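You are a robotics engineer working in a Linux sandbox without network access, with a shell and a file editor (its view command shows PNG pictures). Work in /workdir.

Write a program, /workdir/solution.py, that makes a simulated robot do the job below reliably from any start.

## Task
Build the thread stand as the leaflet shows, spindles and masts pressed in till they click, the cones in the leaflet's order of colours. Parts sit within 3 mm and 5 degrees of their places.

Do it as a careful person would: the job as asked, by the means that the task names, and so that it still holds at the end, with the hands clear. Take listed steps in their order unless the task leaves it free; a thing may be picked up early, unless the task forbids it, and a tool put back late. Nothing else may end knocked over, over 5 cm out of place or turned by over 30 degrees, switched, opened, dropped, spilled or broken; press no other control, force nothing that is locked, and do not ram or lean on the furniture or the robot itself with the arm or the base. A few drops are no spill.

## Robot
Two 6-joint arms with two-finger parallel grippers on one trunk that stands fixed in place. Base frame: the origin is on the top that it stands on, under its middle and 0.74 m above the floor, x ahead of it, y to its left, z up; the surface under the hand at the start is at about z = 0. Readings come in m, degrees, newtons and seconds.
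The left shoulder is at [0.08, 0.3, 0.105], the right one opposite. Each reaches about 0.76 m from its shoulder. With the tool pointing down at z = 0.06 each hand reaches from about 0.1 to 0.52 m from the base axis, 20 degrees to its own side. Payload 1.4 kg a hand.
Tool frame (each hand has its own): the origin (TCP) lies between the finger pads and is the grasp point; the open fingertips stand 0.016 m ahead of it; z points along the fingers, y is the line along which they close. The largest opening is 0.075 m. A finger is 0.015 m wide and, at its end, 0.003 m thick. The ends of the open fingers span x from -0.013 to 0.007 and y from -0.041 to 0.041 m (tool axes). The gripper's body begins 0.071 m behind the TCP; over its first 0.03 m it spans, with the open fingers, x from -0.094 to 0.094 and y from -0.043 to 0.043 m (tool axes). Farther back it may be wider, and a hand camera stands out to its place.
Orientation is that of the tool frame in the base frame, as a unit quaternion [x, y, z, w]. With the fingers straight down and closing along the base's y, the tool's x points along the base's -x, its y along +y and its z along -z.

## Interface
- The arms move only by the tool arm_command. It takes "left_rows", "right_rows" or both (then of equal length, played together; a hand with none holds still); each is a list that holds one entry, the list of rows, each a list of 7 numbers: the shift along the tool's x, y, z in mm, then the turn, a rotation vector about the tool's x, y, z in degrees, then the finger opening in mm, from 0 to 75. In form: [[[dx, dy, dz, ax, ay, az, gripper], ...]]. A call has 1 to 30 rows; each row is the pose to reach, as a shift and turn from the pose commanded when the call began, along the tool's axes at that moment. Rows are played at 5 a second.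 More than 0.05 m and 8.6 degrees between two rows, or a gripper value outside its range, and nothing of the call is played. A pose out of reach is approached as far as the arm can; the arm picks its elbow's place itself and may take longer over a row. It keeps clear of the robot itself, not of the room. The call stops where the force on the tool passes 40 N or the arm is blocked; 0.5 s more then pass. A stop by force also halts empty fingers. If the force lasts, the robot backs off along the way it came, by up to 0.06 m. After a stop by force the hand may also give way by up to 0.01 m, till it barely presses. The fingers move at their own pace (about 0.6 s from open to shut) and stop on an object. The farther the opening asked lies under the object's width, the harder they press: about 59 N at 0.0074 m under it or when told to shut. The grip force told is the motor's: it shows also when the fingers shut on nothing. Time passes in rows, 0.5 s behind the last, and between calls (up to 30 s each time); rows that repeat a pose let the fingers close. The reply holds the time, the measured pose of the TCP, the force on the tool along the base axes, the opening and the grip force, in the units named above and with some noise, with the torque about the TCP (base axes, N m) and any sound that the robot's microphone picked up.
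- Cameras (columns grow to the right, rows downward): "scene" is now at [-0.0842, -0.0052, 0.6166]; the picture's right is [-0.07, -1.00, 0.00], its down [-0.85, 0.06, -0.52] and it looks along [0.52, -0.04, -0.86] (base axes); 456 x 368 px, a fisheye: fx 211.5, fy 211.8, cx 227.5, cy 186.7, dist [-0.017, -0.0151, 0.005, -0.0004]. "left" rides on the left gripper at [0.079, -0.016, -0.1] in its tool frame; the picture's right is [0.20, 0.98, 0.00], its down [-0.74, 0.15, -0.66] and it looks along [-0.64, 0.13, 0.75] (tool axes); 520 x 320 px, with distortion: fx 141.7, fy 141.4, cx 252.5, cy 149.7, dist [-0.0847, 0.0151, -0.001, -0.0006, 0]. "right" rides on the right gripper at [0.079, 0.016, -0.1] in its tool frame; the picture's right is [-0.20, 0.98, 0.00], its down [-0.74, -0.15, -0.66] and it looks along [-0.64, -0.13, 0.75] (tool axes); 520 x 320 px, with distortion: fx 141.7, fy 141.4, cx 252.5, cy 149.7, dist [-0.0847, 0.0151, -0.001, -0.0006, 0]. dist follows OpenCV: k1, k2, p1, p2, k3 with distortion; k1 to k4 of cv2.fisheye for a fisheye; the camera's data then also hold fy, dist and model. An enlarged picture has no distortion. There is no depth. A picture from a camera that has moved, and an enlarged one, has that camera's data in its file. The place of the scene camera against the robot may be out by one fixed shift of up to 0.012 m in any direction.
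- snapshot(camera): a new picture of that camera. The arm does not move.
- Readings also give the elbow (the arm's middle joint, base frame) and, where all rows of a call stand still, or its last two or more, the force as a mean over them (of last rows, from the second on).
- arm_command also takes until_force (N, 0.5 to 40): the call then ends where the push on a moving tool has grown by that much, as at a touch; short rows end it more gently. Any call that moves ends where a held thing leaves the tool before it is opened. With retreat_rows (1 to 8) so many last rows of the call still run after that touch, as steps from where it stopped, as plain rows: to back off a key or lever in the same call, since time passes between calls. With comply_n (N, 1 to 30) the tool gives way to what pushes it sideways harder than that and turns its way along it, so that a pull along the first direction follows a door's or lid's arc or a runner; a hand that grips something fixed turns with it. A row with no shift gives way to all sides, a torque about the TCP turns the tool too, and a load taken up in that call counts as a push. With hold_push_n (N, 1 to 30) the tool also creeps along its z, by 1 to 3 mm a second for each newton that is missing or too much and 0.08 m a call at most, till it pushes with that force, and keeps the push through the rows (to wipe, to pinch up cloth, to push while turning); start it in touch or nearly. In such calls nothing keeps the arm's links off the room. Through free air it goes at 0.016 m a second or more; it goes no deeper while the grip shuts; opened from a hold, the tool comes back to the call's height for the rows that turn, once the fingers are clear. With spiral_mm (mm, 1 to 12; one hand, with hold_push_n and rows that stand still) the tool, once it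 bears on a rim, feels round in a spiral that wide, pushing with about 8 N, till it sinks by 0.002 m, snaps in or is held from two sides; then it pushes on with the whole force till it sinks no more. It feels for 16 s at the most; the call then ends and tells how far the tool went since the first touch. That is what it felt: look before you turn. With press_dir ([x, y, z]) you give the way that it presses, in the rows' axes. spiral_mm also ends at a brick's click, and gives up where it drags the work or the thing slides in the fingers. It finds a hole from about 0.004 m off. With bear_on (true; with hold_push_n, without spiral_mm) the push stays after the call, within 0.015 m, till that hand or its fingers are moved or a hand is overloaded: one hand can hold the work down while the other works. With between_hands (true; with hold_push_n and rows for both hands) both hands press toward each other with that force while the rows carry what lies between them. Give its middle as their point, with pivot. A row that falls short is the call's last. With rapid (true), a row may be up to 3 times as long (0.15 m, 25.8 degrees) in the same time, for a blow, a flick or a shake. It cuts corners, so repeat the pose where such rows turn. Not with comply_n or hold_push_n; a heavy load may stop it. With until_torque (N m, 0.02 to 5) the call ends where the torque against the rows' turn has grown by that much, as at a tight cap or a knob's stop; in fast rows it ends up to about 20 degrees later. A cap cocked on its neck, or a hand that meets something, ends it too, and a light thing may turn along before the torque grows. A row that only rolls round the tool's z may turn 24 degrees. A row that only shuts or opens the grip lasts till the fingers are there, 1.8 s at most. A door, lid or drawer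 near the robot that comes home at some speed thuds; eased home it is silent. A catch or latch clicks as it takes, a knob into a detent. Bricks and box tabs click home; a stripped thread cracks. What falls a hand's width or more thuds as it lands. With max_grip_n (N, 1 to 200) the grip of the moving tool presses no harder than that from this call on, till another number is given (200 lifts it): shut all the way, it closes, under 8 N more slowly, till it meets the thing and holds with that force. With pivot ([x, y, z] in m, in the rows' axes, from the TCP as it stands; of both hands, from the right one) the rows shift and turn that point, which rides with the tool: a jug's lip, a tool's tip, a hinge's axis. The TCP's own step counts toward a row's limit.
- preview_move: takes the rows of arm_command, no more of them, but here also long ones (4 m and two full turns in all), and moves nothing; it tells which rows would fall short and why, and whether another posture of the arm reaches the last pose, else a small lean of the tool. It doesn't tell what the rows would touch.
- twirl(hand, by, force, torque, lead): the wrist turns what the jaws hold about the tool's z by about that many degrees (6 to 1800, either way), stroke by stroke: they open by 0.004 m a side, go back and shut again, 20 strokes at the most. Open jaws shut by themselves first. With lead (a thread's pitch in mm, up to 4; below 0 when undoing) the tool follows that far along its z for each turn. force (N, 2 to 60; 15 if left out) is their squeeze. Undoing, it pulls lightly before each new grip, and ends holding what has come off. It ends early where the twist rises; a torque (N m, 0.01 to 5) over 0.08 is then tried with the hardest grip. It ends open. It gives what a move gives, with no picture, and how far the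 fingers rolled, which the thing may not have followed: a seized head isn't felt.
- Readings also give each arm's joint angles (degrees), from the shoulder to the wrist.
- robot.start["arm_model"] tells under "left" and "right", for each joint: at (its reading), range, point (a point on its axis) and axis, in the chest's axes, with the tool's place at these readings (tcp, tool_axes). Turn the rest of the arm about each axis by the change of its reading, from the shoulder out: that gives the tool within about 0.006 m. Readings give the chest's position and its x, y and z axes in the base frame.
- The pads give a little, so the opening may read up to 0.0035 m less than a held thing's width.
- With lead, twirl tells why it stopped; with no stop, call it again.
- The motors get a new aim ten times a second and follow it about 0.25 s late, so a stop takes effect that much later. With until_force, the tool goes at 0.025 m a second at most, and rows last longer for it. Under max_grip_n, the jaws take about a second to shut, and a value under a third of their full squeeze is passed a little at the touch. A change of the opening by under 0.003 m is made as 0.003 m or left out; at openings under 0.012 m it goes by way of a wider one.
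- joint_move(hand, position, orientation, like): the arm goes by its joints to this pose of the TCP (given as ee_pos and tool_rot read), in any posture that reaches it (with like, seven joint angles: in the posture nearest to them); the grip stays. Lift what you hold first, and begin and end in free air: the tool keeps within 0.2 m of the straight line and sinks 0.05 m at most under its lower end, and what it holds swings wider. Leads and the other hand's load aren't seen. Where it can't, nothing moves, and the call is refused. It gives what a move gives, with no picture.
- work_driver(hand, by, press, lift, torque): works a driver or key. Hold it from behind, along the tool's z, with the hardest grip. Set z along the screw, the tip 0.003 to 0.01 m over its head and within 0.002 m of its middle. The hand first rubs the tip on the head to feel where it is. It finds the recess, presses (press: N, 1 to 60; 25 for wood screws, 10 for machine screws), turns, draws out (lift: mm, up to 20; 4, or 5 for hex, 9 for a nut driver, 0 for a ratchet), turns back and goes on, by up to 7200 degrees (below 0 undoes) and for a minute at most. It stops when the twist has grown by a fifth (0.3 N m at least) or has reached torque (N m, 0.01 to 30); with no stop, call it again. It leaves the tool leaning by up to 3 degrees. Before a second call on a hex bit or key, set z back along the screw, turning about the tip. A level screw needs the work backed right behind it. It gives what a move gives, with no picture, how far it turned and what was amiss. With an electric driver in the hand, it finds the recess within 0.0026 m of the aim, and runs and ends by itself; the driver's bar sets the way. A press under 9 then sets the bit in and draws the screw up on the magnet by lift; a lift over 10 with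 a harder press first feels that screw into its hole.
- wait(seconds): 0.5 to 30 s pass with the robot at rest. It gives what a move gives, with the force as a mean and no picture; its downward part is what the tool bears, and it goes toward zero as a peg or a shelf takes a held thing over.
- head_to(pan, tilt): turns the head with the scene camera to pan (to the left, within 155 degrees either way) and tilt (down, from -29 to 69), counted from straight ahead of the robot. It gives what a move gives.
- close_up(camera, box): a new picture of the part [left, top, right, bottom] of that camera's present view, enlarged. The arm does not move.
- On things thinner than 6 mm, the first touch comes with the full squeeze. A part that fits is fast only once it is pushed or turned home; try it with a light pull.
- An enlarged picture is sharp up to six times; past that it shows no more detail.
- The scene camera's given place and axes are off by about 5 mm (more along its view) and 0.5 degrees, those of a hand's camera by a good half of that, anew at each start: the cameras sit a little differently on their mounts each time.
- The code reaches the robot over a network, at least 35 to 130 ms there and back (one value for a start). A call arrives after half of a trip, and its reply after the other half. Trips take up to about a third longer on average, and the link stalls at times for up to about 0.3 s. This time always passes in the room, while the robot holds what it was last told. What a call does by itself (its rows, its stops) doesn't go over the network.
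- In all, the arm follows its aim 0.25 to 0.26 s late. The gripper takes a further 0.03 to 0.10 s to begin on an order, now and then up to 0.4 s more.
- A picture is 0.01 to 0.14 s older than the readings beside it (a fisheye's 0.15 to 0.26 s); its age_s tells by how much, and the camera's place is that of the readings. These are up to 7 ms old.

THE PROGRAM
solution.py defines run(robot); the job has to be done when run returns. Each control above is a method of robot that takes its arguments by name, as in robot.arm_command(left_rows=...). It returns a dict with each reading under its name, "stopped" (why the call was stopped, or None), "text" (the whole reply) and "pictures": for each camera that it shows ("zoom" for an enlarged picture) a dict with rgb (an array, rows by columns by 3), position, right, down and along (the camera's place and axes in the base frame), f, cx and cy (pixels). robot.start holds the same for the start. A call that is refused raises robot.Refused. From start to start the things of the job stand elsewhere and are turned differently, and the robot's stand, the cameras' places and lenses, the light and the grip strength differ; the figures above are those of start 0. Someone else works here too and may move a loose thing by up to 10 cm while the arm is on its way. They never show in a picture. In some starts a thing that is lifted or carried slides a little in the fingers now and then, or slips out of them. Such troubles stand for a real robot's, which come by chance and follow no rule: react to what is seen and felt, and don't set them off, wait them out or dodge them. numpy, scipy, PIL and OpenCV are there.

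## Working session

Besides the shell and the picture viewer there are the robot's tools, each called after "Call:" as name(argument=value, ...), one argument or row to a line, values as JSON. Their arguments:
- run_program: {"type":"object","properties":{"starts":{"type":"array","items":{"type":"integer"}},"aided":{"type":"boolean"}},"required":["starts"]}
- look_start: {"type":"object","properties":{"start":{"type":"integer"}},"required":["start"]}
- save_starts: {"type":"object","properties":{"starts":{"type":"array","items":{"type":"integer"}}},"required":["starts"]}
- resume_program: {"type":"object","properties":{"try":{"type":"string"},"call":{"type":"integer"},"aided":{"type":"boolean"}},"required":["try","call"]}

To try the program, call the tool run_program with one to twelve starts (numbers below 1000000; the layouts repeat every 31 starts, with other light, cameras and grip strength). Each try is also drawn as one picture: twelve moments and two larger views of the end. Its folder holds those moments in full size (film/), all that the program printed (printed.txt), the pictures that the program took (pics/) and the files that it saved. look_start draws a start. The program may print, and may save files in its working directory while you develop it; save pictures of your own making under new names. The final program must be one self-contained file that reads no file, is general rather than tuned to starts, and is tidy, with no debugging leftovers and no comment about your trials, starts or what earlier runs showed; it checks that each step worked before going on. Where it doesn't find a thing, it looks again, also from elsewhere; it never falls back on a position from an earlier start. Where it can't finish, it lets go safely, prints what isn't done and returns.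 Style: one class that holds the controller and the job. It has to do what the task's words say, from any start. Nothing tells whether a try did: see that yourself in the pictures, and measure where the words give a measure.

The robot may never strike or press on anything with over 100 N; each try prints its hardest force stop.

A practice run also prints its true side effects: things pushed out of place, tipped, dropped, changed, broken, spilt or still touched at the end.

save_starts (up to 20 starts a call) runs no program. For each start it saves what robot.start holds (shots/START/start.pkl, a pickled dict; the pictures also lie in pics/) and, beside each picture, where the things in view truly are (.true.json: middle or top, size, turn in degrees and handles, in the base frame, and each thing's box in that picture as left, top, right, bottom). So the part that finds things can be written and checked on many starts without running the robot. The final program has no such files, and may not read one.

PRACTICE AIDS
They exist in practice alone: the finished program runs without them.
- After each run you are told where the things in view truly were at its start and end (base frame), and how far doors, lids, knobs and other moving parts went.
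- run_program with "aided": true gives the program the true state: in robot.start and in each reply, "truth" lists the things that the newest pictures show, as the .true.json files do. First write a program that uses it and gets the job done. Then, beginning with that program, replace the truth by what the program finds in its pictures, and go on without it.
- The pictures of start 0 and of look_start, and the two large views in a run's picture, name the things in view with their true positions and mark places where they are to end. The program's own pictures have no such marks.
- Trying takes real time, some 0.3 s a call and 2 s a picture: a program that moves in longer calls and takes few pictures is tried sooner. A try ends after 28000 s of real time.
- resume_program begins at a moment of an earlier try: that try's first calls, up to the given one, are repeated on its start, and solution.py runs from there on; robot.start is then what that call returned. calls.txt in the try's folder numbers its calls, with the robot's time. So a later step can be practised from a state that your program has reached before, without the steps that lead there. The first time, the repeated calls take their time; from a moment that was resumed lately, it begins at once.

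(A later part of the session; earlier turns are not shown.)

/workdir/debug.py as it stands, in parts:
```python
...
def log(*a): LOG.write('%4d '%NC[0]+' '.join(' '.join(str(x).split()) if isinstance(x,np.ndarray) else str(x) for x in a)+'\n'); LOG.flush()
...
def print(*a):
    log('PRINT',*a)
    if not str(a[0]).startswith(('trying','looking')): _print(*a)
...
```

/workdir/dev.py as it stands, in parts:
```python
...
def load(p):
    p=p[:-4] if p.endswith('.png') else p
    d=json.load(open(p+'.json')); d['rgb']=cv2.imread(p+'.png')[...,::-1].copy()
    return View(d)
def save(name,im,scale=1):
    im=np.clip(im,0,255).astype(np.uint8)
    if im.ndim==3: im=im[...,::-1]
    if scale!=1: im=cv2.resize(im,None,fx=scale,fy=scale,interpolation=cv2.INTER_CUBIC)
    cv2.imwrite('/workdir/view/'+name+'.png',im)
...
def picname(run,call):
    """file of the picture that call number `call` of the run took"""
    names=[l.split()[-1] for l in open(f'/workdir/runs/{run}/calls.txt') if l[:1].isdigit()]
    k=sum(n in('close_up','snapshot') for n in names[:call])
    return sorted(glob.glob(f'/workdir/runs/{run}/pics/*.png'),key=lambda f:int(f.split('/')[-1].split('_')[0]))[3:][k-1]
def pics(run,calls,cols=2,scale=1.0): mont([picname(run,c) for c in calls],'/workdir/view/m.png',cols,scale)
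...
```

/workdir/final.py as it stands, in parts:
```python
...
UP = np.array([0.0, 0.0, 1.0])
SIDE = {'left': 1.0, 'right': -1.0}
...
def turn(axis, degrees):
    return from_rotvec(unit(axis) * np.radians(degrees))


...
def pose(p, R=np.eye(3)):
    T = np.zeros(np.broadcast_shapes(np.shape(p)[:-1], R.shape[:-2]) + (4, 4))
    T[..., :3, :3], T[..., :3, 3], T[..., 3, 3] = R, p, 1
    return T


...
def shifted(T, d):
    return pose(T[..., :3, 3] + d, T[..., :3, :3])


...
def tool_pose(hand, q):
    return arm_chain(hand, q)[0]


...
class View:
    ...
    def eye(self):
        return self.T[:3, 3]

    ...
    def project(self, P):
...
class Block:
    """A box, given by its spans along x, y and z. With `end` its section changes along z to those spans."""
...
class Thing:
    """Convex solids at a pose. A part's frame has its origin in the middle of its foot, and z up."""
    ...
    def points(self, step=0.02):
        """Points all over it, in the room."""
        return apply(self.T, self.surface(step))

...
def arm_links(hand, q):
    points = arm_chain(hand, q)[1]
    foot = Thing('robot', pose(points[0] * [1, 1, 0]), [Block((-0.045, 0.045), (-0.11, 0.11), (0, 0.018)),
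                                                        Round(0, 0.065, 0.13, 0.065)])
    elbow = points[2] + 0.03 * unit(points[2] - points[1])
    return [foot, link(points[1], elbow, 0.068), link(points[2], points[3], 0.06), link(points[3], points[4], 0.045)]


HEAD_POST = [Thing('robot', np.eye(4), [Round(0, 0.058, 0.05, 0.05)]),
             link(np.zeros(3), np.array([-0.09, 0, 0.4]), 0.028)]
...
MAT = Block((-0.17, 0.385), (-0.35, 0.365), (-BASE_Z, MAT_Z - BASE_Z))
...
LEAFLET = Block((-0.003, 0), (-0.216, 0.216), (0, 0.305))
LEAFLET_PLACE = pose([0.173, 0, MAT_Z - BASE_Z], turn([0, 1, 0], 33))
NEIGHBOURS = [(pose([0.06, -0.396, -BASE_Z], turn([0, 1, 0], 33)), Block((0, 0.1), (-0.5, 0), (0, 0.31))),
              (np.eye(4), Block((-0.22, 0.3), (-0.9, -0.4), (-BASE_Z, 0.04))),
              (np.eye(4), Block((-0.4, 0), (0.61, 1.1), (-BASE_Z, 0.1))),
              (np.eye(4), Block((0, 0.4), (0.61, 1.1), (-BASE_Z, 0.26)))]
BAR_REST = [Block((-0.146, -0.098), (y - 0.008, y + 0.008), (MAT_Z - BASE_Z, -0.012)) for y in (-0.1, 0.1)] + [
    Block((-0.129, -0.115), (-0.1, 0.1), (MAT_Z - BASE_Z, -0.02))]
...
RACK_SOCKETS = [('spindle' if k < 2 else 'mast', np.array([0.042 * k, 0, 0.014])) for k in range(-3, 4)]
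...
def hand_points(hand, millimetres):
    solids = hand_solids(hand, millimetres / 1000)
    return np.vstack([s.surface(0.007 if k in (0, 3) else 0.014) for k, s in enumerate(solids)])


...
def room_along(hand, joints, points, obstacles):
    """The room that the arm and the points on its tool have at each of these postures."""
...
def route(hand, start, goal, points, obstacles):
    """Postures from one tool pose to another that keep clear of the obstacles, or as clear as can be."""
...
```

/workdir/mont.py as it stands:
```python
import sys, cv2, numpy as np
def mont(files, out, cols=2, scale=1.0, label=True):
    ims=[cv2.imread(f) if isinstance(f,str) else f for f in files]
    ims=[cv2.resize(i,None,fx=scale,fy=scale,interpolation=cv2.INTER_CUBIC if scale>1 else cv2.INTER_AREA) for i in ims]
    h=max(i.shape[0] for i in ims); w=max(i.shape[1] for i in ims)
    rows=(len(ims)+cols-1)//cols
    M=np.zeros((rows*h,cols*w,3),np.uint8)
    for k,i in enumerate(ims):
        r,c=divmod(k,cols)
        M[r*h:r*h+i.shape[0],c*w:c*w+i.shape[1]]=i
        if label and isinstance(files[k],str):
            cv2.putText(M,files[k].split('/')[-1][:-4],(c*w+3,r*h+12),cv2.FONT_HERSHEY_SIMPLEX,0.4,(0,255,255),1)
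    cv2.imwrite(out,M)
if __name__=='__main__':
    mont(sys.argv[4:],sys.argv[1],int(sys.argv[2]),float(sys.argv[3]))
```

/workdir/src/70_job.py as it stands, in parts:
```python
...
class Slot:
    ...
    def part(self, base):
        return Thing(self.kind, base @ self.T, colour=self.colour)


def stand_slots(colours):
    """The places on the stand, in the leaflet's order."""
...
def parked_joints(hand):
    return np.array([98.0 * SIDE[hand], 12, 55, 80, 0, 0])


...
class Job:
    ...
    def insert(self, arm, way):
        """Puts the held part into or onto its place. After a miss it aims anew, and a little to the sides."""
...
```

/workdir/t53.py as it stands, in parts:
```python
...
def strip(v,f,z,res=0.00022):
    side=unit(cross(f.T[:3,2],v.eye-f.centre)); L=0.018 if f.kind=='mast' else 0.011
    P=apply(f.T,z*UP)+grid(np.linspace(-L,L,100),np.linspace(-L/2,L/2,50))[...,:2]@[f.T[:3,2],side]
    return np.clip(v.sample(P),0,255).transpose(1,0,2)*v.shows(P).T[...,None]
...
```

```bash
cd /workdir && sh show.sh 030 288 606 656 'insp|m -?0.00' 170; sed -n 124,160p src/60_plan.py; sed -n 1,62p src/60_plan.py
```

```text
 606 hover right ([0.09, -0.15, 0.21], 70, 25)
 607 travel right p[ 447 -256 250] hd 44 tilt 38 err [ 0.9 -0.5 -1 ] 0.0s
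 608 reg True [ 0.2 -0.1 0.3] 0
 610 found holder black [ 670.9 -343.1 30.1] lean 3 match 0.51 seen 0.73 
 612 travel right p[ 8 -667 289] hd -98 tilt 33 err [3.6 2 3.7] 0.1s
 612 === holder black -> holder 5 18s cost 20.3 right [ 671 -343 30] lean 3 grip 50/45 | take 14.6 p[ 663 -341 50] hd -11 tilt 47 open 45 | put 2.7 p[ 356 -233 75] hd 32 
 614 travel right p[ 609 -331 101] hd -11 tilt 47 err [ 2.4 -3.4 2.7] 0.7s
 614 reg False [0 0 0] 0
 616 fit holder d [ 1.1 -2.5 -2.3] [0.9 2.2 0 ] m 0.38 s 0.90 dr [ 2 -0.1 0.5] nv 2 c [ 673 -346 27.7] lean 5.3 
 616 fit holder d [-1.4 -0.7 0.4] [ 0.3 -2 0.5] m 0.37 s 0.92 dr [-0.2 -0.5 -0.4] nv 2 c [ 668.7 -343.9 30.5] lean 1.0 
 616 fit holder d [0.2 0.2 0.2] [0 0.2 0.2] m 0.37 s 0.92 dr [-0.5 -0.7 -0.6] nv 2 c [ 669 -343.7 30.7] lean 1.2 
 617 glide [ 626.1 -337.1 86.6] err [ 0.9 -1 8.9] F [-6.3 -0.5 -0.8] w 44.5
 617 PRINT trying again: something is in the way to the holder
 618 fingers 44.5
 621 travel right p[ 8 -667 289] hd -98 tilt 33 err [ 3 -1.9 -3.3] 0.1s
 624 === holder black -> holder 5 18s cost 18.7 right [ 674 -346 28] lean 5 grip 55/36 | take 12.0 p[ 666 -351 39] hd 33 tilt 51 open 38 | put 4.0 p[ 356 -233 66] hd 32 t
 626 travel right p[ 617 -382 87] hd 33 tilt 51 err [-1.2 -1.6 1.7] 0.2s
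 626 reg False [0 0 0] 0
 628 fit holder d [-2.3 1 1.2] [-0.8 -4.5 0 ] m 0.38 s 1.00 dr [-1.7 0.8 0.8] nv 2 c [ 669.3 -344.8 28.9] lean 0.8 
 628 fit holder d [-1.7 0.7 0.7] [-0.5 -4.4 2.6] m 0.38 s 1.00 dr [-2.5 1 1.4] nv 2 c [ 669.9 -345.1 28.4] lean 0.8 
 628 fit holder d [-1.1 0.7 1.2] [-0.1 -0.1 -0.2] m 0.38 s 1.00 dr [-1.5 0.2 0.2] nv 2 c [ 668.8 -344.3 29.6] lean 0.8 
 629 glide [ 623.8 -372.7 76.5] err [ 1 -0.4 -4.8] F [ 5.5 -2.1 0.7] w 37.6
 630 glide [ 653.2 -354 48.1] err [ 2.8 -0.8 4.6] F [-2.9 -0.3 0.6] w 37.6
 631 glide [ 660.6 -349.3 41 ] err [ 0.6 -0.4 3.7] F [-4.5 1.2 -0.3] w 37.6
 632 settle 1 [-0.7 0.2 -2.3]
 633 fingers 21.3
 634 glide [ 663.6 -350.1 83.7] err [ -0.5 -0.2 -10.1] F [-3.2 0.4 -2.2] w 21.3
 636 travel right p[ 358 -232 172] hd 32 tilt 55 err [-0.7 -0.6 -0.4] 0.8s
 637 reg True [0.4 1 1 ] 0
 639 fit holder d [-0.3 -0.7 -0.1] [ 0.2 -0.8 -0 ] m 0.65 s 0.63 dr [ 0.3 -0.1 0.1] nv 2 c [ 362.6 -228.4 158.6] lean 0.8 
 640 AIM holder 5
 641 reg True [-0.1 0.1 -0.1] 0
 643 fit holder d [-0 -0 -0] [-0 0 0.1] m 0.64 s 0.63 dr [ 0.1 -0 0.1] nv 2 c [ 362.7 -228.5 158.6] lean 0.7 
 644 glide [ 357.4 -230.9 161.2] err [ 0.5 -0.9 -0 ] F [ 1.5 -1.3 0.4] w 21.3
 645 settle 1 [-0.2 -0.4 -0.1]
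 646 reg True [-0.1 0.1 -0.2] 0
 648 fit holder d [ 0.1 0 -0 ] [0 0 0] m 0.61 s 0.63 dr [ 0.1 -0.1 0.1] nv 2 c [ 363.2 -227.5 147.2] lean 0.8 
 649 dip [-0 0.4 7.2] -> [ 0.6 1.5 -7 ]
 650 glide [ 358.3 -230.9 144 ] err [ 0.1 -0.4 -1.2] F [1.6 0.5 0.3] w 21.3
 651 glide [ 358.3 -230.9 69.5] err [ 1.1 0.1 -0.5] F [1 0.7 2.7] w 21.3
 652 fingers 47.3
 653 glide [ 359.5 -231 138.9] err [ 0.7 -0.2 -0.6] F [-0.2 -0.2 -1.3] w 47.3
 654 travel right p[ 8 -667 289] hd -98 tilt 33 err [ 1.9 -0.5 0.1] 0.1s
# straight way `carry` by which it brings or lifts the part, and the slot that it serves.
Way = namedtuple('Way', 'cost T free carry opening slot')
Plan = namedtuple('Plan', 'cost arm part grip take put targets')


def sight_costs(arm, T, foot, eye, screens):
    """Aiming needs the part's foot in plain view of both cameras, and them to look across each other."""
    P, place, lens = hand_points(arm.hand, 20) - foot, apply(T[0], foot), (T @ arm.mount)[:, :3, 3]
    aside = np.sqrt(((P * P).sum(1) - (unit(eye - place) @ T[:, :3, :3] @ P.T) ** 2).min(1))
    across = abs(wrap(heading(place - eye) - heading(place - lens), 180))
    past = clearances(np.linspace(place, lens, 16, axis=1), screens) if screens else 1
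    _, down, ahead = apply(inverse(arm.mount), foot)
    faults = np.broadcast_arrays((0.025 - aside) / 0.02, (65 - across) / 40, 1.2 - past / 0.01,
                                 8 * (abs(down) / ahead - 0.9))
    return [3, 1.5, 4, 24] @ np.clip(faults, 0, 1)


def crowding_cost(room):
    return max(0, (0.013 - room) / 0.004) ** 2 + max(0, -room / 0.001)


def best_way(arm, part, grip, carry, obstacles, bound=NEVER, eye=None, press=False):
    """The cheapest way to have the part, where it is, in this grip. `eye` is to see the part's foot."""
    foot, lying = inverse(grip.T)[:3, 3], part.kind != 'bar' and part.lean > 45
    spins = np.arange(0, 360, 180 if part.kind == 'bar' else 10)
    if lying:
        spins = heading(-part.T[2, :3]) - heading(grip.T[:3, 2]) + np.array([0, -8, 8])
    T = part.T @ pose(np.zeros(3), about(2, np.radians(spins))) @ grip.T
    costs = np.where(T[:, 2, 2] < 0.2, posture_costs(arm, T, foot if press else None), NEVER)
    T, costs = T[costs < bound], costs[costs < bound]
    if len(T) == 0:
        return None
    frees = np.array([-0.075 * T[:, :3, 2], np.tile(0.07 * UP, (len(T), 1))])
    costs = np.maximum(costs, posture_costs(arm, shifted(T, carry)))
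    costs = np.maximum(costs, posture_costs(arm, shifted(T, frees))) + [[0], [0.2]] + lying * (T[:, 2, 1] / 0.2) ** 2
    costs[1, abs(T[:, 2, 1]) > 0.3] = NEVER
    for S in arm.shunned:


# ---------------------------------------------------------------- planning

GRIP_HEIGHTS = {'spindle': (0.066, 0.082, 0.05), 'mast': (0.115, 0.135, 0.08), 'holder': (0.024, 0.032, 0.04),
                'cone': (0.06, 0.07, 0.05, 0.036, 0.022)}
FRICTION = np.array([0.2, 0.5, 0.5, 0.35, 0.4, 0.4])
JERK = np.array([0.12, 0.25, 0.35, 0.12, 0.08, 0.08])
SHOULDER = np.eye(6)[1]
WEIGHT = {'spindle': 0.2, 'mast': 1.0, 'holder': 0.15, 'cone': 0.85, 'bar': 1.1}
STIFFNESS = np.array([80.0, 80.0, 80.0, 10.0, 10.0, 10.0])
ALLOWANCE = {'ground': 0.008, 'robot': -0.019}
NEVER = 60.0


@lru_cache(maxsize=None)
def hand_points(hand, millimetres):
    solids = hand_solids(hand, millimetres / 1000)
    return np.vstack([s.surface(0.007 if k in (0, 3) else 0.014) for k, s in enumerate(solids)])


def clearances(P, obstacles, enough=0.03):
    """For each set of points in P, its least distance from the obstacles."""
    x, y, z = across = np.ascontiguousarray(P.reshape(-1, 3).T)
    gaps, lowest, highest = np.full(len(x), enough), across.min(1), across.max(1)
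    boxes = np.array([thing.box for thing in obstacles]) + [[-enough], [enough]]
    for k in np.flatnonzero(((boxes[:, 0] < highest) & (boxes[:, 1] > lowest)).all(1)):
        (x0, y0, z0), (x1, y1, z1) = boxes[k]
        near = np.flatnonzero((x > x0) & (x < x1) & (y > y0) & (y < y1) & (z > z0) & (z < z1))
        if len(near):
            distances = obstacles[k].distance(across[:, near].T)
            if obstacles[k].kind == 'ground':
                distances = np.minimum(distances, 3 * distances)
            gaps[near] = np.minimum(gaps[near], distances + ALLOWANCE.get(obstacles[k].kind, 0))
    return gaps.reshape(P.shape[:2]).min(1)


def room_along(hand, joints, points, obstacles):
    """The room that the arm and the points on its tool have at each of these postures."""
    T, bends, axes = arm_chain(hand, joints)
    P = points @ T[:, :3, :3].transpose(0, 2, 1) + T[:, None, :3, 3]
    wrist = bends[:, 4:5] + axes[:, 4:5] * [[0], [0.065]]
    bones = np.concatenate([np.linspace(bends[:, 2], bends[:, 3], 6, axis=1), wrist], axis=1)
    upper, Q = (bends[:, 2] - bends[:, 1]) / UPPER_ARM, P - bends[:, None, 1]
    along = (Q @ upper[..., None])[..., 0]
    aside = np.sqrt(np.maximum(np.einsum('ijk,ijk->ij', Q, Q) - along ** 2, 0))
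    own = corner_distance(aside - 0.068, abs(along - UPPER_ARM / 2) - UPPER_ARM / 2 - 0.034).min(1) - 0.006
    return np.min([clearances(P, obstacles, 0.04), clearances(bones, obstacles, 0.09) - 0.045, own], axis=0)


class Grip:
    """A way to hold a part: the tool's pose in the part's frame, the width between the pads, and its cost."""

    def __init__(self, T, width, cost=0.0):
        self.T, self.width, self.cost = T, width, cost
        self.camera_below = T[2, 0] < 0.05

    def eased(self):
        """A holder rights itself, so a hand that leans far may let it go on the edge of its flange."""
        toward = unit(self.T[:3, 2] * [1, 1, 0])
        tip = np.clip(angle_between(self.T[:3, 2], -UP) - 35, 0, 30)
        return Grip(pose(0.02 * toward, turn(cross(UP, toward), tip)) @ pose(-0.02 * toward) @ self.T, self.width)
```

```bash
cd /workdir && cat > t78.py <<'E'
from dev import *
np.set_printoptions(precision=1,suppress=True,linewidth=200)
run='030_start288'
D=pickle.load(open(f'runs/{run}/dyn.pkl','rb'))
for n,hand,c,q,sense,held,names,step,F in D:
    if 439<=n<=470 or 611<=n<=636: print(n,hand,'cmd',c,'q-cmd',q-c,'F',F,tool_pose(hand,q)[:3,3]*1000,names)
for l in open(f'runs/{run}/log.txt'):
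    if ' base ' in l or 'track' in l: print(l.strip())
E
python3 t78.py; sed -n '436,475p' runs/030_start288/calls.txt | tr '\n' ';'; ls runs/030_start288/film; python3 - <<'E'
import sys; sys.path.insert(0,'/workdir')
from dev import *
pics('030_start288',[445,462,467,468,471,481],2,1.0)
E
```

```text
440 right cmd [-14.3  43.2  52.1  63.6  11.9 -35.3] q-cmd [-0.2 -0.6 -0.7  0.1  0.4  0.2] F [ 0.6 -0.2  1.7] [ 552.1 -416.2  104.4] ['travel']
444 right cmd [-94.3  10.7  56.7  84.5  -3.    1. ] q-cmd [ 0.3  0.5  0.4 -0.4  0.2 -0.2] F [ 0.4 -1.5 -1. ] [  28.2 -647.5  277.4] ['travel']
454 right cmd [-14.6  17.9  58.5  80.    6.6 -13.8] q-cmd [-0.1  0.7 -0.7  0.5 -0.4  0.4] F [ 2.4 -1.2  1.8] [ 432.6 -389.4  233.7] ['travel']
459 right cmd [  1.6  12.9  66.1  75.8  24.7 -66.6] q-cmd [-0.2  0.9 -1.   0.6 -0.5  0.4] F [ 1.2 -0.2  1.6] [ 455.9 -258.5  239.5] ['travel']
464 right cmd [-94.3  10.5  56.1  84.3  -3.    0.9] q-cmd [ 0.3 -0.3  0.3 -0.   0.5 -0.3] F [ 0.4  2.2 -2.5] [  29.1 -645.1  286.2] ['travel']
466 right cmd [  1.4  41.   64.3  36.6 -17.3  11.8] q-cmd [-0.9 -1.4 -1.2  0.2 -1.5 -0.7] F [-0.1 -2.3  2.9] [ 620.  -341.4  106.9] ['travel']
470 right cmd [-94.2  10.7  56.8  84.5  -2.3   0.3] q-cmd [ 0.2  0.4  0.7 -0.6 -0.1  0.5] F [-0.5 -0.2 -1.4] [  28.7 -647.5  276.5] ['travel']
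612 right cmd [-94.3  10.   56.6  84.1  -2.7   0.9] q-cmd [ 0.4 -0.5  0.9 -0.7  0.3  0.1] F [-0.4  1.4 -3.5] [  30.6 -644.9  284.9] ['travel']
614 right cmd [-1.9 36.4 73.7 28.1 -7.2  1.9] q-cmd [-0.3 -0.2 -1.4  0.5  0.4  0.5] F [ 0.5 -1.   1. ] [ 616.8 -339.7   91.8] ['travel']
617 right cmd [-3.  43.3 63.2 33.5 -5.2  1.8] q-cmd [ 0.1 -1.3  0.5 -0.6 -1.   0.1] F [-6.3 -0.5 -0.8] [ 632.8 -345.4   84.3] ['glide', 'take']
618 right cmd [-3.  43.3 63.2 33.5 -5.2  1.8] q-cmd [ 0.1 -1.4  0.5 -0.6 -0.9 -0. ] F [-5.1  0.2  0.3] [ 632.8 -345.5   84.5] ['set_fingers']
619 right cmd [-2.9 45.2 42.4 51.3 -5.9  2. ] q-cmd [-0.1 -0.4 -1.2  0.  -0.2 -0.1] F [0.8 0.6 1.2] [ 634.7 -345.7  163.6] []
621 right cmd [-94.5  10.1  57.4  84.3  -2.1   0.2] q-cmd [ 0.7  0.5  0.4 -1.1 -0.3  0.3] F [ 0.9 -2.4  1. ] [  30.2 -648.6  278.3] ['travel']
626 right cmd [-16.   48.2  56.8  41.3  35.1 -34.3] q-cmd [-0.1 -0.7 -0.5 -0.1  0.4  0.5] F [-0.2 -0.2  0.6] [ 624.3 -383.7   79.4] ['travel']
629 right cmd [-15.1  45.2  64.8  30.8  37.6 -35.5] q-cmd [-0.2  1.4 -1.3  0.8 -0.5  0.2] F [ 5.5 -2.1  0.7] [ 632.8 -373.4   62.2] ['glide', 'take']
630 right cmd [-12.4  53.8  56.8  28.6  34.9 -32.3] q-cmd [-0.2 -0.5 -0.1  0.1  0.3 -0. ] F [-2.9 -0.3  0.6] [ 664.3 -356.4   43. ] ['glide', 'take']
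631 right cmd [-11.7  55.9  54.5  29.   34.3 -31.6] q-cmd [-0.3 -0.7  0.1  0.   0.6 -0.2] F [-4.5  1.2 -0.3] [ 669.1 -351.5   35.1] ['glide', 'take']
632 right cmd [-11.9  56.2  54.5  29.   34.6 -32.4] q-cmd [-0.1 -0.7  0.1  0.1  0.   0.6] F [-4.4  2.1 -0.7] [ 669.2 -351.3   33.7] ['settle', 'take']
633 right cmd [-11.9  56.2  54.5  29.   34.6 -32.4] q-cmd [-0.1 -0.3 -0.7  0.   0.   0.4] F [-2.   0.7 -0.1] [ 671.6 -351.9   34.1] ['set_fingers', 'take']
634 right cmd [-11.8  55.1  45.2  37.9  34.5 -32.3] q-cmd [-0.1  0.6  1.9 -1.5  0.   0.2] F [-3.2  0.4 -2.2] [ 671.2 -352.    64. ] ['glide', 'take']
636 right cmd [  1.7 -23.3 127.   29.3  24.6 -21.4] q-cmd [ 0.1  0.4 -0.3  0.5 -0.3  0.4] F [1.5 0.3 1.9] [ 367.3 -236.1  158.1] ['travel', 'put']
12 base [ 359. -112.1 30. ] 2.2630214835356113
436 521.2 s close_up;437 521.5 s close_up;438 521.7 s close_up;439 529.2 s arm_command;440 530.6 s arm_command;441 530.7 s close_up;442 530.8 s close_up;443 537.7 s arm_command;444 539.1 s arm_command;445 539.2 s close_up;446 539.4 s close_up;447 539.7 s close_up;448 539.8 s close_up;449 539.9 s close_up;450 540.0 s close_up;451 540.1 s close_up;452 540.2 s close_up;453 540.4 s close_up;454 546.3 s arm_command;455 546.4 s close_up;456 546.5 s close_up;457 546.9 s close_up;458 547.2 s close_up;459 551.5 s arm_command;460 551.6 s close_up;461 551.8 s close_up;462 551.9 s close_up;463 558.8 s arm_command;464 560.0 s arm_command;465 583.8 s arm_command;466 586.8 s arm_command;467 586.8 s close_up;468 586.9 s close_up;469 594.4 s arm_command;470 596.8 s arm_command;471 596.9 s close_up;472 597.0 s close_up;473 597.3 s close_up;474 597.4 s close_up;475 597.5 s close_up;00_0s.png
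01_47s.png
02_91s.png
03_150s.png
04_244s.png
05_378s.png
06_529s.png
07_741s.png
08_915s.png
09_1131s.png
10_1323s.png
11_1492s.png
```

View /workdir/view/m.png

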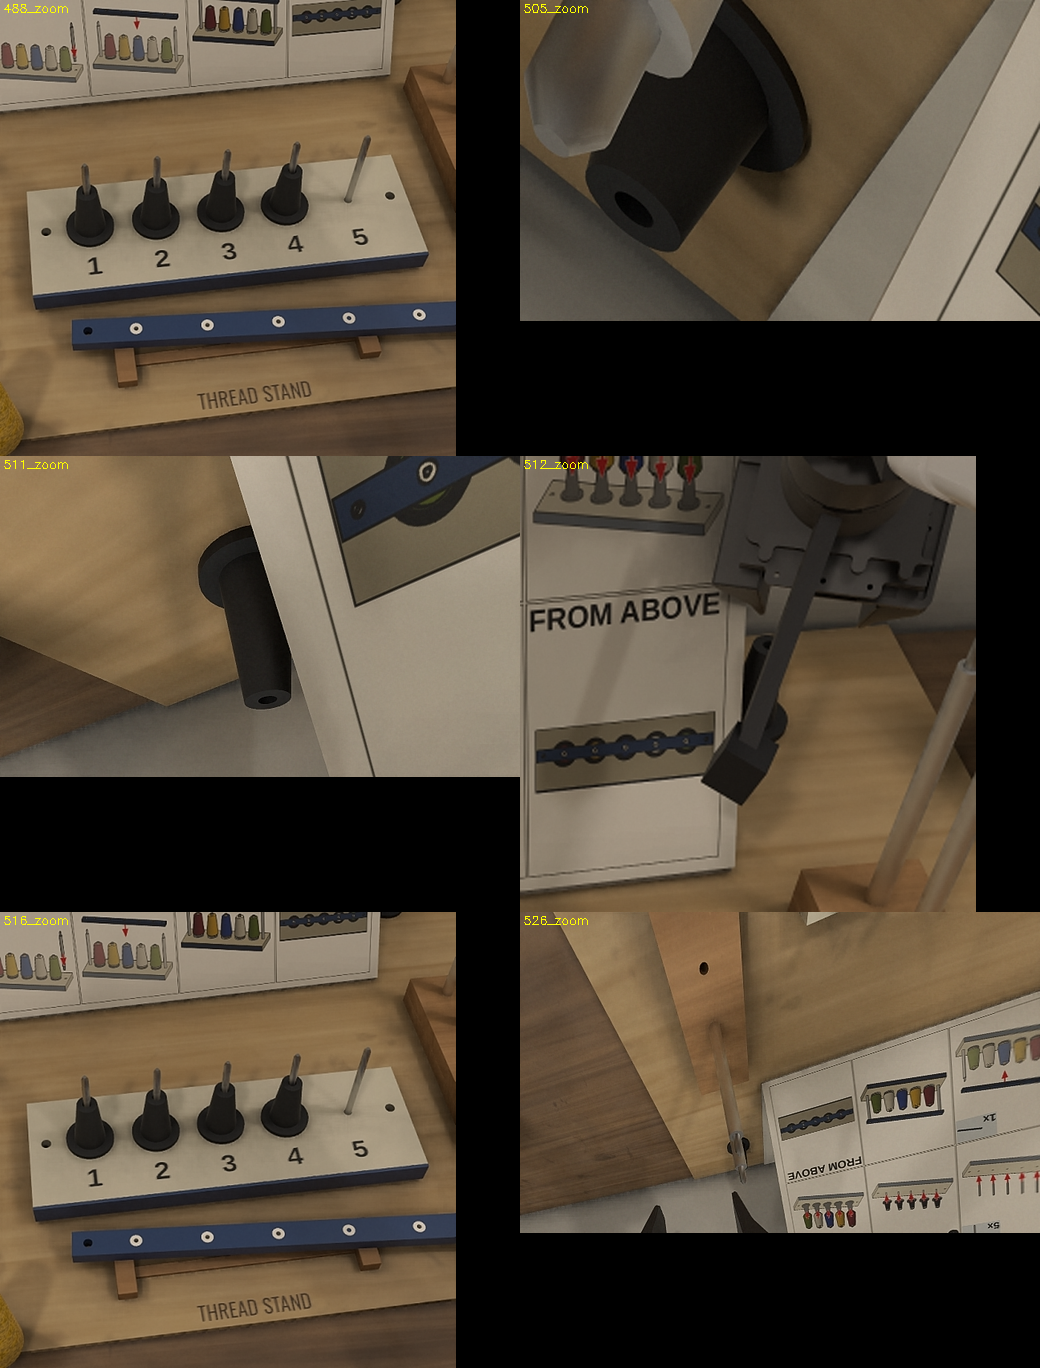

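```bash
cd /workdir && cat > t79.py <<'E'
from dev import *
exec(open('src/70_job.py').read())
np.set_printoptions(precision=1,suppress=True,linewidth=200)
run='030_start288'
bench=pose([0.359,-0.1121,0.03],turn(UP,2.263))
fix=HEAD_POST+[arm_links(h,parked_joints(h))[0] for h in SIDE]+[Thing('ground', np.eye(4), [Block((-0.3, 1), (-1, 1), (-0.2, 0))]),Thing('ground', bench, [MAT]), Thing('rest', bench, BAR_REST),Thing('leaflet', bench @ LEAFLET_PLACE, [LEAFLET])]+[Thing('leaflet', bench @ T, [block]) for T, block in NEIGHBOURS]
rack=Thing('rack',pose([0.3694,-0.3618,0.006],turn(UP,2.2)))
obs=fix+[Thing('base',bench),rack]+[Thing('mast',rack.T@pose(s)) for k,s in RACK_SOCKETS if k=='mast']+[s.part(bench) for s in stand_slots(['red']*5)[:9]]
D={d[0]:d for d in pickle.load(open(f'runs/{run}/dyn.pkl','rb'))}
P=tool_pose('right',parked_joints('right')); pts=hand_points('right',45)
if __name__=='__main__':
  for name,G in (('466',tool_pose('right',D[466][2])),('614',tool_pose('right',D[614][2])),('626',tool_pose('right',D[626][2]))):
    G=shifted(G,[-0.007,0.005,0.01])
    for a,b in ((P,G),(G,P)):
        path=route('right',a,b,pts,obs); r=room_along('right',path,pts,obs); k=r.argmin()
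        per=[room_along('right',path,pts,[o]).min() for o in obs]
        print(name,len(path),'min room %.0f at %d'%(r.min()*1000,k),[(i,obs[i].kind,round(p*1000)) for i,p in enumerate(per) if p<0.026])
        print('   tcp',(tool_pose('right',path)[::3,:3,3]*1000).round().astype(int).tolist())
  v=load(picname(run,10) if 0 else sorted(glob.glob(f'runs/{run}/pics/0[01]*_scene.png'))[-1]); k=3
  im=cv2.resize(v.rgb,None,fx=k,fy=k,interpolation=cv2.INTER_CUBIC)
  for t in fix[-5:]:
    for p in t.points(0.02):
        u=(v.project(p)+0.5)*k-0.5; cv2.circle(im,(int(u[0]),int(u[1])),1,(255,0,255),-1)
  save('m',im)
E
python3 t79.py
```

```text
466 38 min room -1 at 36 [(7, 'leaflet', -1), (14, 'mast', 20), (15, 'mast', 26)]
   tcp [[8, -667, 289], [8, -673, 357], [33, -672, 403], [108, -675, 385], [184, -662, 368], [255, -633, 351], [320, -589, 335], [373, -532, 319], [414, -465, 304], [474, -446, 264], [526, -418, 219], [569, -381, 168], [602, -338, 114]]
466 39 min room -1 at 2 [(7, 'leaflet', -1), (14, 'mast', 17)]
   tcp [[611, -323, 96], [598, -342, 137], [555, -396, 169], [503, -440, 199], [445, -474, 228], [391, -512, 252], [346, -571, 275], [289, -620, 300], [223, -656, 326], [152, -676, 352], [79, -680, 380], [8, -667, 409], [8, -673, 333]]
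614 44 min room -1 at 42 [(7, 'leaflet', -1), (15, 'mast', 14)]
   tcp [[8, -667, 289], [30, -678, 322], [99, -701, 332], [174, -710, 344], [253, -702, 358], [330, -678, 375], [403, -637, 392], [467, -580, 411], [520, -510, 431], [557, -430, 452], [587, -419, 384], [608, -403, 315], [619, -383, 246], [620, -362, 178], [611, -340, 113]]
614 38 min room -1 at 1 [(7, 'leaflet', -1), (8, 'leaflet', 22), (14, 'mast', 22)]
   tcp [[606, -333, 92], [612, -333, 165], [599, -364, 219], [565, -450, 237], [518, -527, 255], [459, -592, 272], [391, -643, 288], [318, -679, 304], [242, -700, 318], [166, -706, 331], [94, -698, 344], [29, -677, 355], [8, -669, 311]]
626 36 min room 4 at 35 [(7, 'leaflet', 24), (8, 'leaflet', 4)]
   tcp [[8, -667, 289], [33, -672, 314], [108, -676, 300], [183, -664, 285], [256, -637, 270], [321, -594, 255], [378, -539, 240], [432, -489, 226], [501, -462, 215], [563, -425, 206], [615, -378, 199], [619, -379, 127]]
626 37 min room 4 at 0 [(7, 'leaflet', 24), (8, 'leaflet', 4)]
   tcp [[615, -378, 79], [622, -380, 146], [621, -380, 214], [601, -401, 260], [554, -462, 265], [499, -510, 270], [440, -546, 276], [380, -603, 276], [311, -647, 277], [237, -675, 279], [159, -688, 281], [82, -685, 284], [8, -667, 289]]
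```

View /workdir/view/m.png

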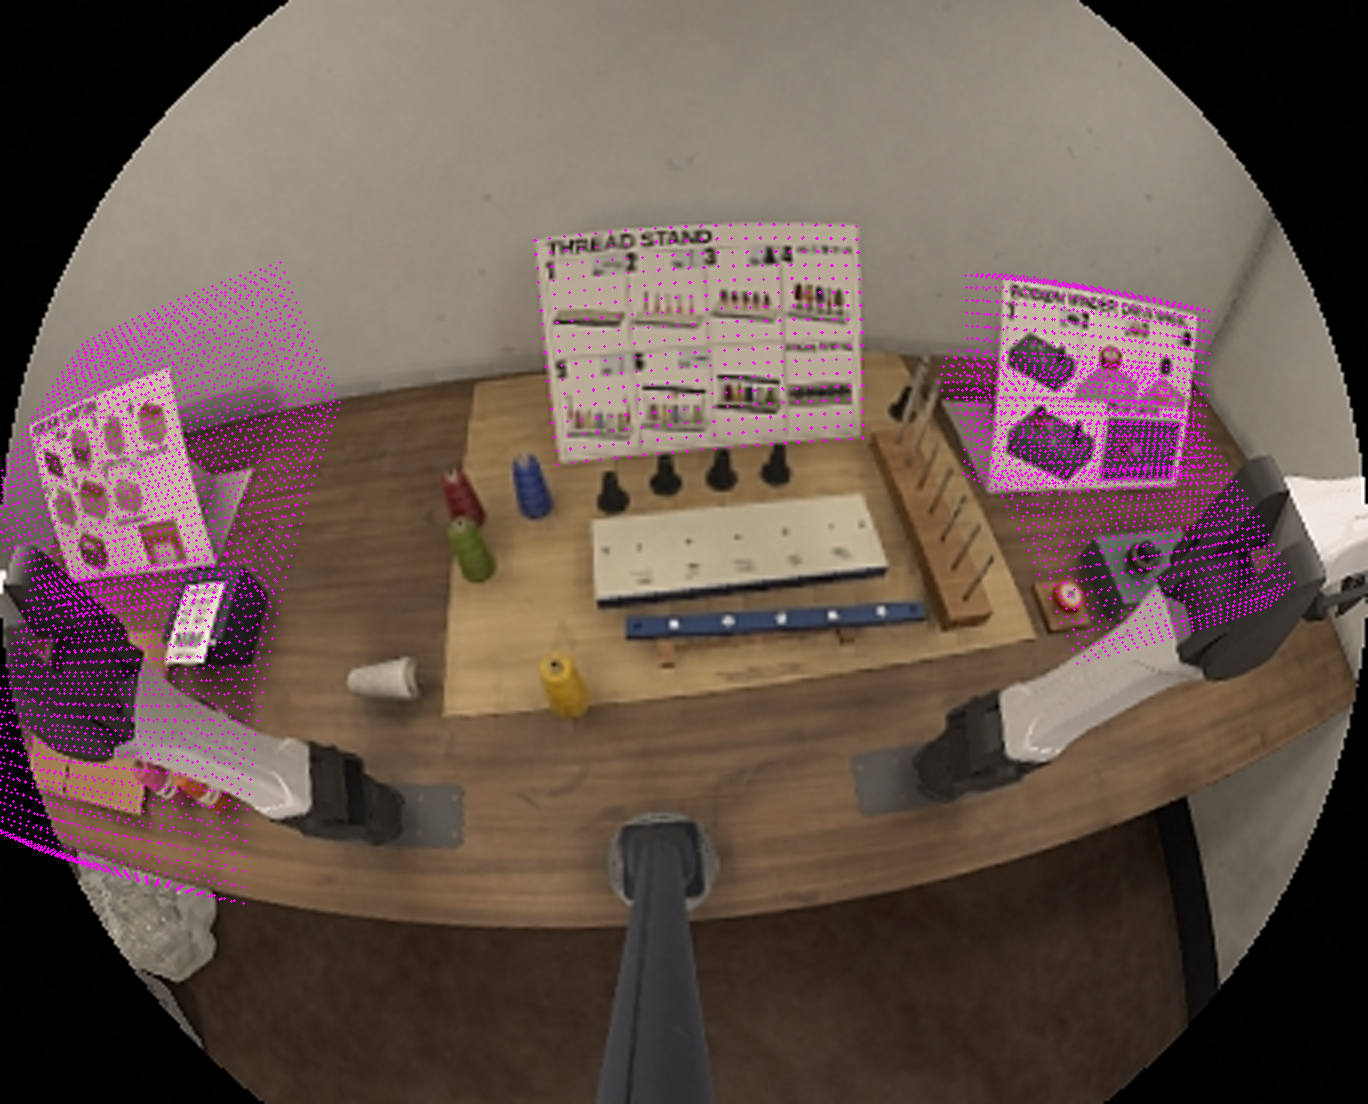

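```bash
cd /workdir && ls && wc -l src/*.py && cat mk.sh && cat t79.py
```

```text
__pycache__
a.txt
b.txt
d1.py
d2.py
d3.py
debug.py
dev.py
e1.py
e2.py
ed.py
exp.py
final.py
g1.py
g2.py
main.py
mk.sh
mont.py
pics
prof.out
ps_a.txt
ps_b.txt
psim.py
r1.pkl
r2.pkl
rep.py
rep2.py
replay.py
runs
shots
show.sh
solution.py
src
src_v1
src_v10
src_v11
src_v12
src_v13
src_v2
src_v3
src_v4
src_v5
src_v6
src_v7
src_v8
src_v9
start0
t.py
t10.py
t11.py
t12.py
t13.py
t14.py
t15.py
t16.py
t17.py
t18.py
t19.py
t2.py
t20.py
t21.py
t22.py
t23.py
t24.py
t25.py
t26.py
t27.py
t28.py
t29.py
t3.py
t30.py
t31.py
t32.py
t33.py
t34.py
t35.py
t36.py
t37.py
t38.py
t39.py
t4.py
t40.py
t41.py
t42.py
t43.py
t44.py
t45.py
t46.py
t47.pkl
t47.py
t47b.py
t48.py
t49.py
t5.py
t50.py
t51.py
t52.py
t53.pkl
t53.py
t54.py
t55.py
t56.py
t57.pkl
t57.py
t58.py
t59.py
t6.py
t60.py
t61.py
t62.py
t63.py
t64.py
t65.py
t66.pkl
t66.py
t67.py
t68.py
t69.py
t7.py
t70.py
t71.py
t72.py
t73.py
t74.py
t75.py
t76.py
t77.py
t78.py
t79.py
t8.py
t9.py
v1.py
v2.py
view
x_drop.py
x_ins.py
x_mast.py
x_mast2.py
x_prev.py
x_ring.py
x_ring2.py
x_rods.py
x_skip.py
x_smoke.py
   174 src/10_kin.py
    87 src/20_view.py
   182 src/30_base.py
   175 src/35_arm.py
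   150 src/40_shapes.py
   164 src/50_fit.py
   341 src/55_find.py
   241 src/60_plan.py
   981 src/70_job.py
  2495 total
cd /workdir; cat src/*.py > final.py; if [ "$1" = final ]; then cp final.py solution.py; else cat final.py debug.py $1 > solution.py; fi; python3 -m py_compile solution.py; wc -l final.py
from dev import *
exec(open('src/70_job.py').read())
np.set_printoptions(precision=1,suppress=True,linewidth=200)
run='030_start288'
bench=pose([0.359,-0.1121,0.03],turn(UP,2.263))
fix=HEAD_POST+[arm_links(h,parked_joints(h))[0] for h in SIDE]+[Thing('ground', np.eye(4), [Block((-0.3, 1), (-1, 1), (-0.2, 0))]),Thing('ground', bench, [MAT]), Thing('rest', bench, BAR_REST),Thing('leaflet', bench @ LEAFLET_PLACE, [LEAFLET])]+[Thing('leaflet', bench @ T, [block]) for T, block in NEIGHBOURS]
rack=Thing('rack',pose([0.3694,-0.3618,0.006],turn(UP,2.2)))
obs=fix+[Thing('base',bench),rack]+[Thing('mast',rack.T@pose(s)) for k,s in RACK_SOCKETS if k=='mast']+[s.part(bench) for s in stand_slots(['red']*5)[:9]]
D={d[0]:d for d in pickle.load(open(f'runs/{run}/dyn.pkl','rb'))}
P=tool_pose('right',parked_joints('right')); pts=hand_points('right',45)
if __name__=='__main__':
  for name,G in (('466',tool_pose('right',D[466][2])),('614',tool_pose('right',D[614][2])),('626',tool_pose('right',D[626][2]))):
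    G=shifted(G,[-0.007,0.005,0.01])
    for a,b in ((P,G),(G,P)):
        path=route('right',a,b,pts,obs); r=room_along('right',path,pts,obs); k=r.argmin()
        per=[room_along('right',path,pts,[o]).min() for o in obs]
        print(name,len(path),'min room %.0f at %d'%(r.min()*1000,k),[(i,obs[i].kind,round(p*1000)) for i,p in enumerate(per) if p<0.026])
        print('   tcp',(tool_pose('right',path)[::3,:3,3]*1000).round().astype(int).tolist())
  v=load(picname(run,10) if 0 else sorted(glob.glob(f'runs/{run}/pics/0[01]*_scene.png'))[-1]); k=3
  im=cv2.resize(v.rgb,None,fx=k,fy=k,interpolation=cv2.INTER_CUBIC)
  for t in fix[-5:]:
    for p in t.points(0.02):
        u=(v.project(p)+0.5)*k-0.5; cv2.circle(im,(int(u[0]),int(u[1])),1,(255,0,255),-1)
  save('m',im)
```

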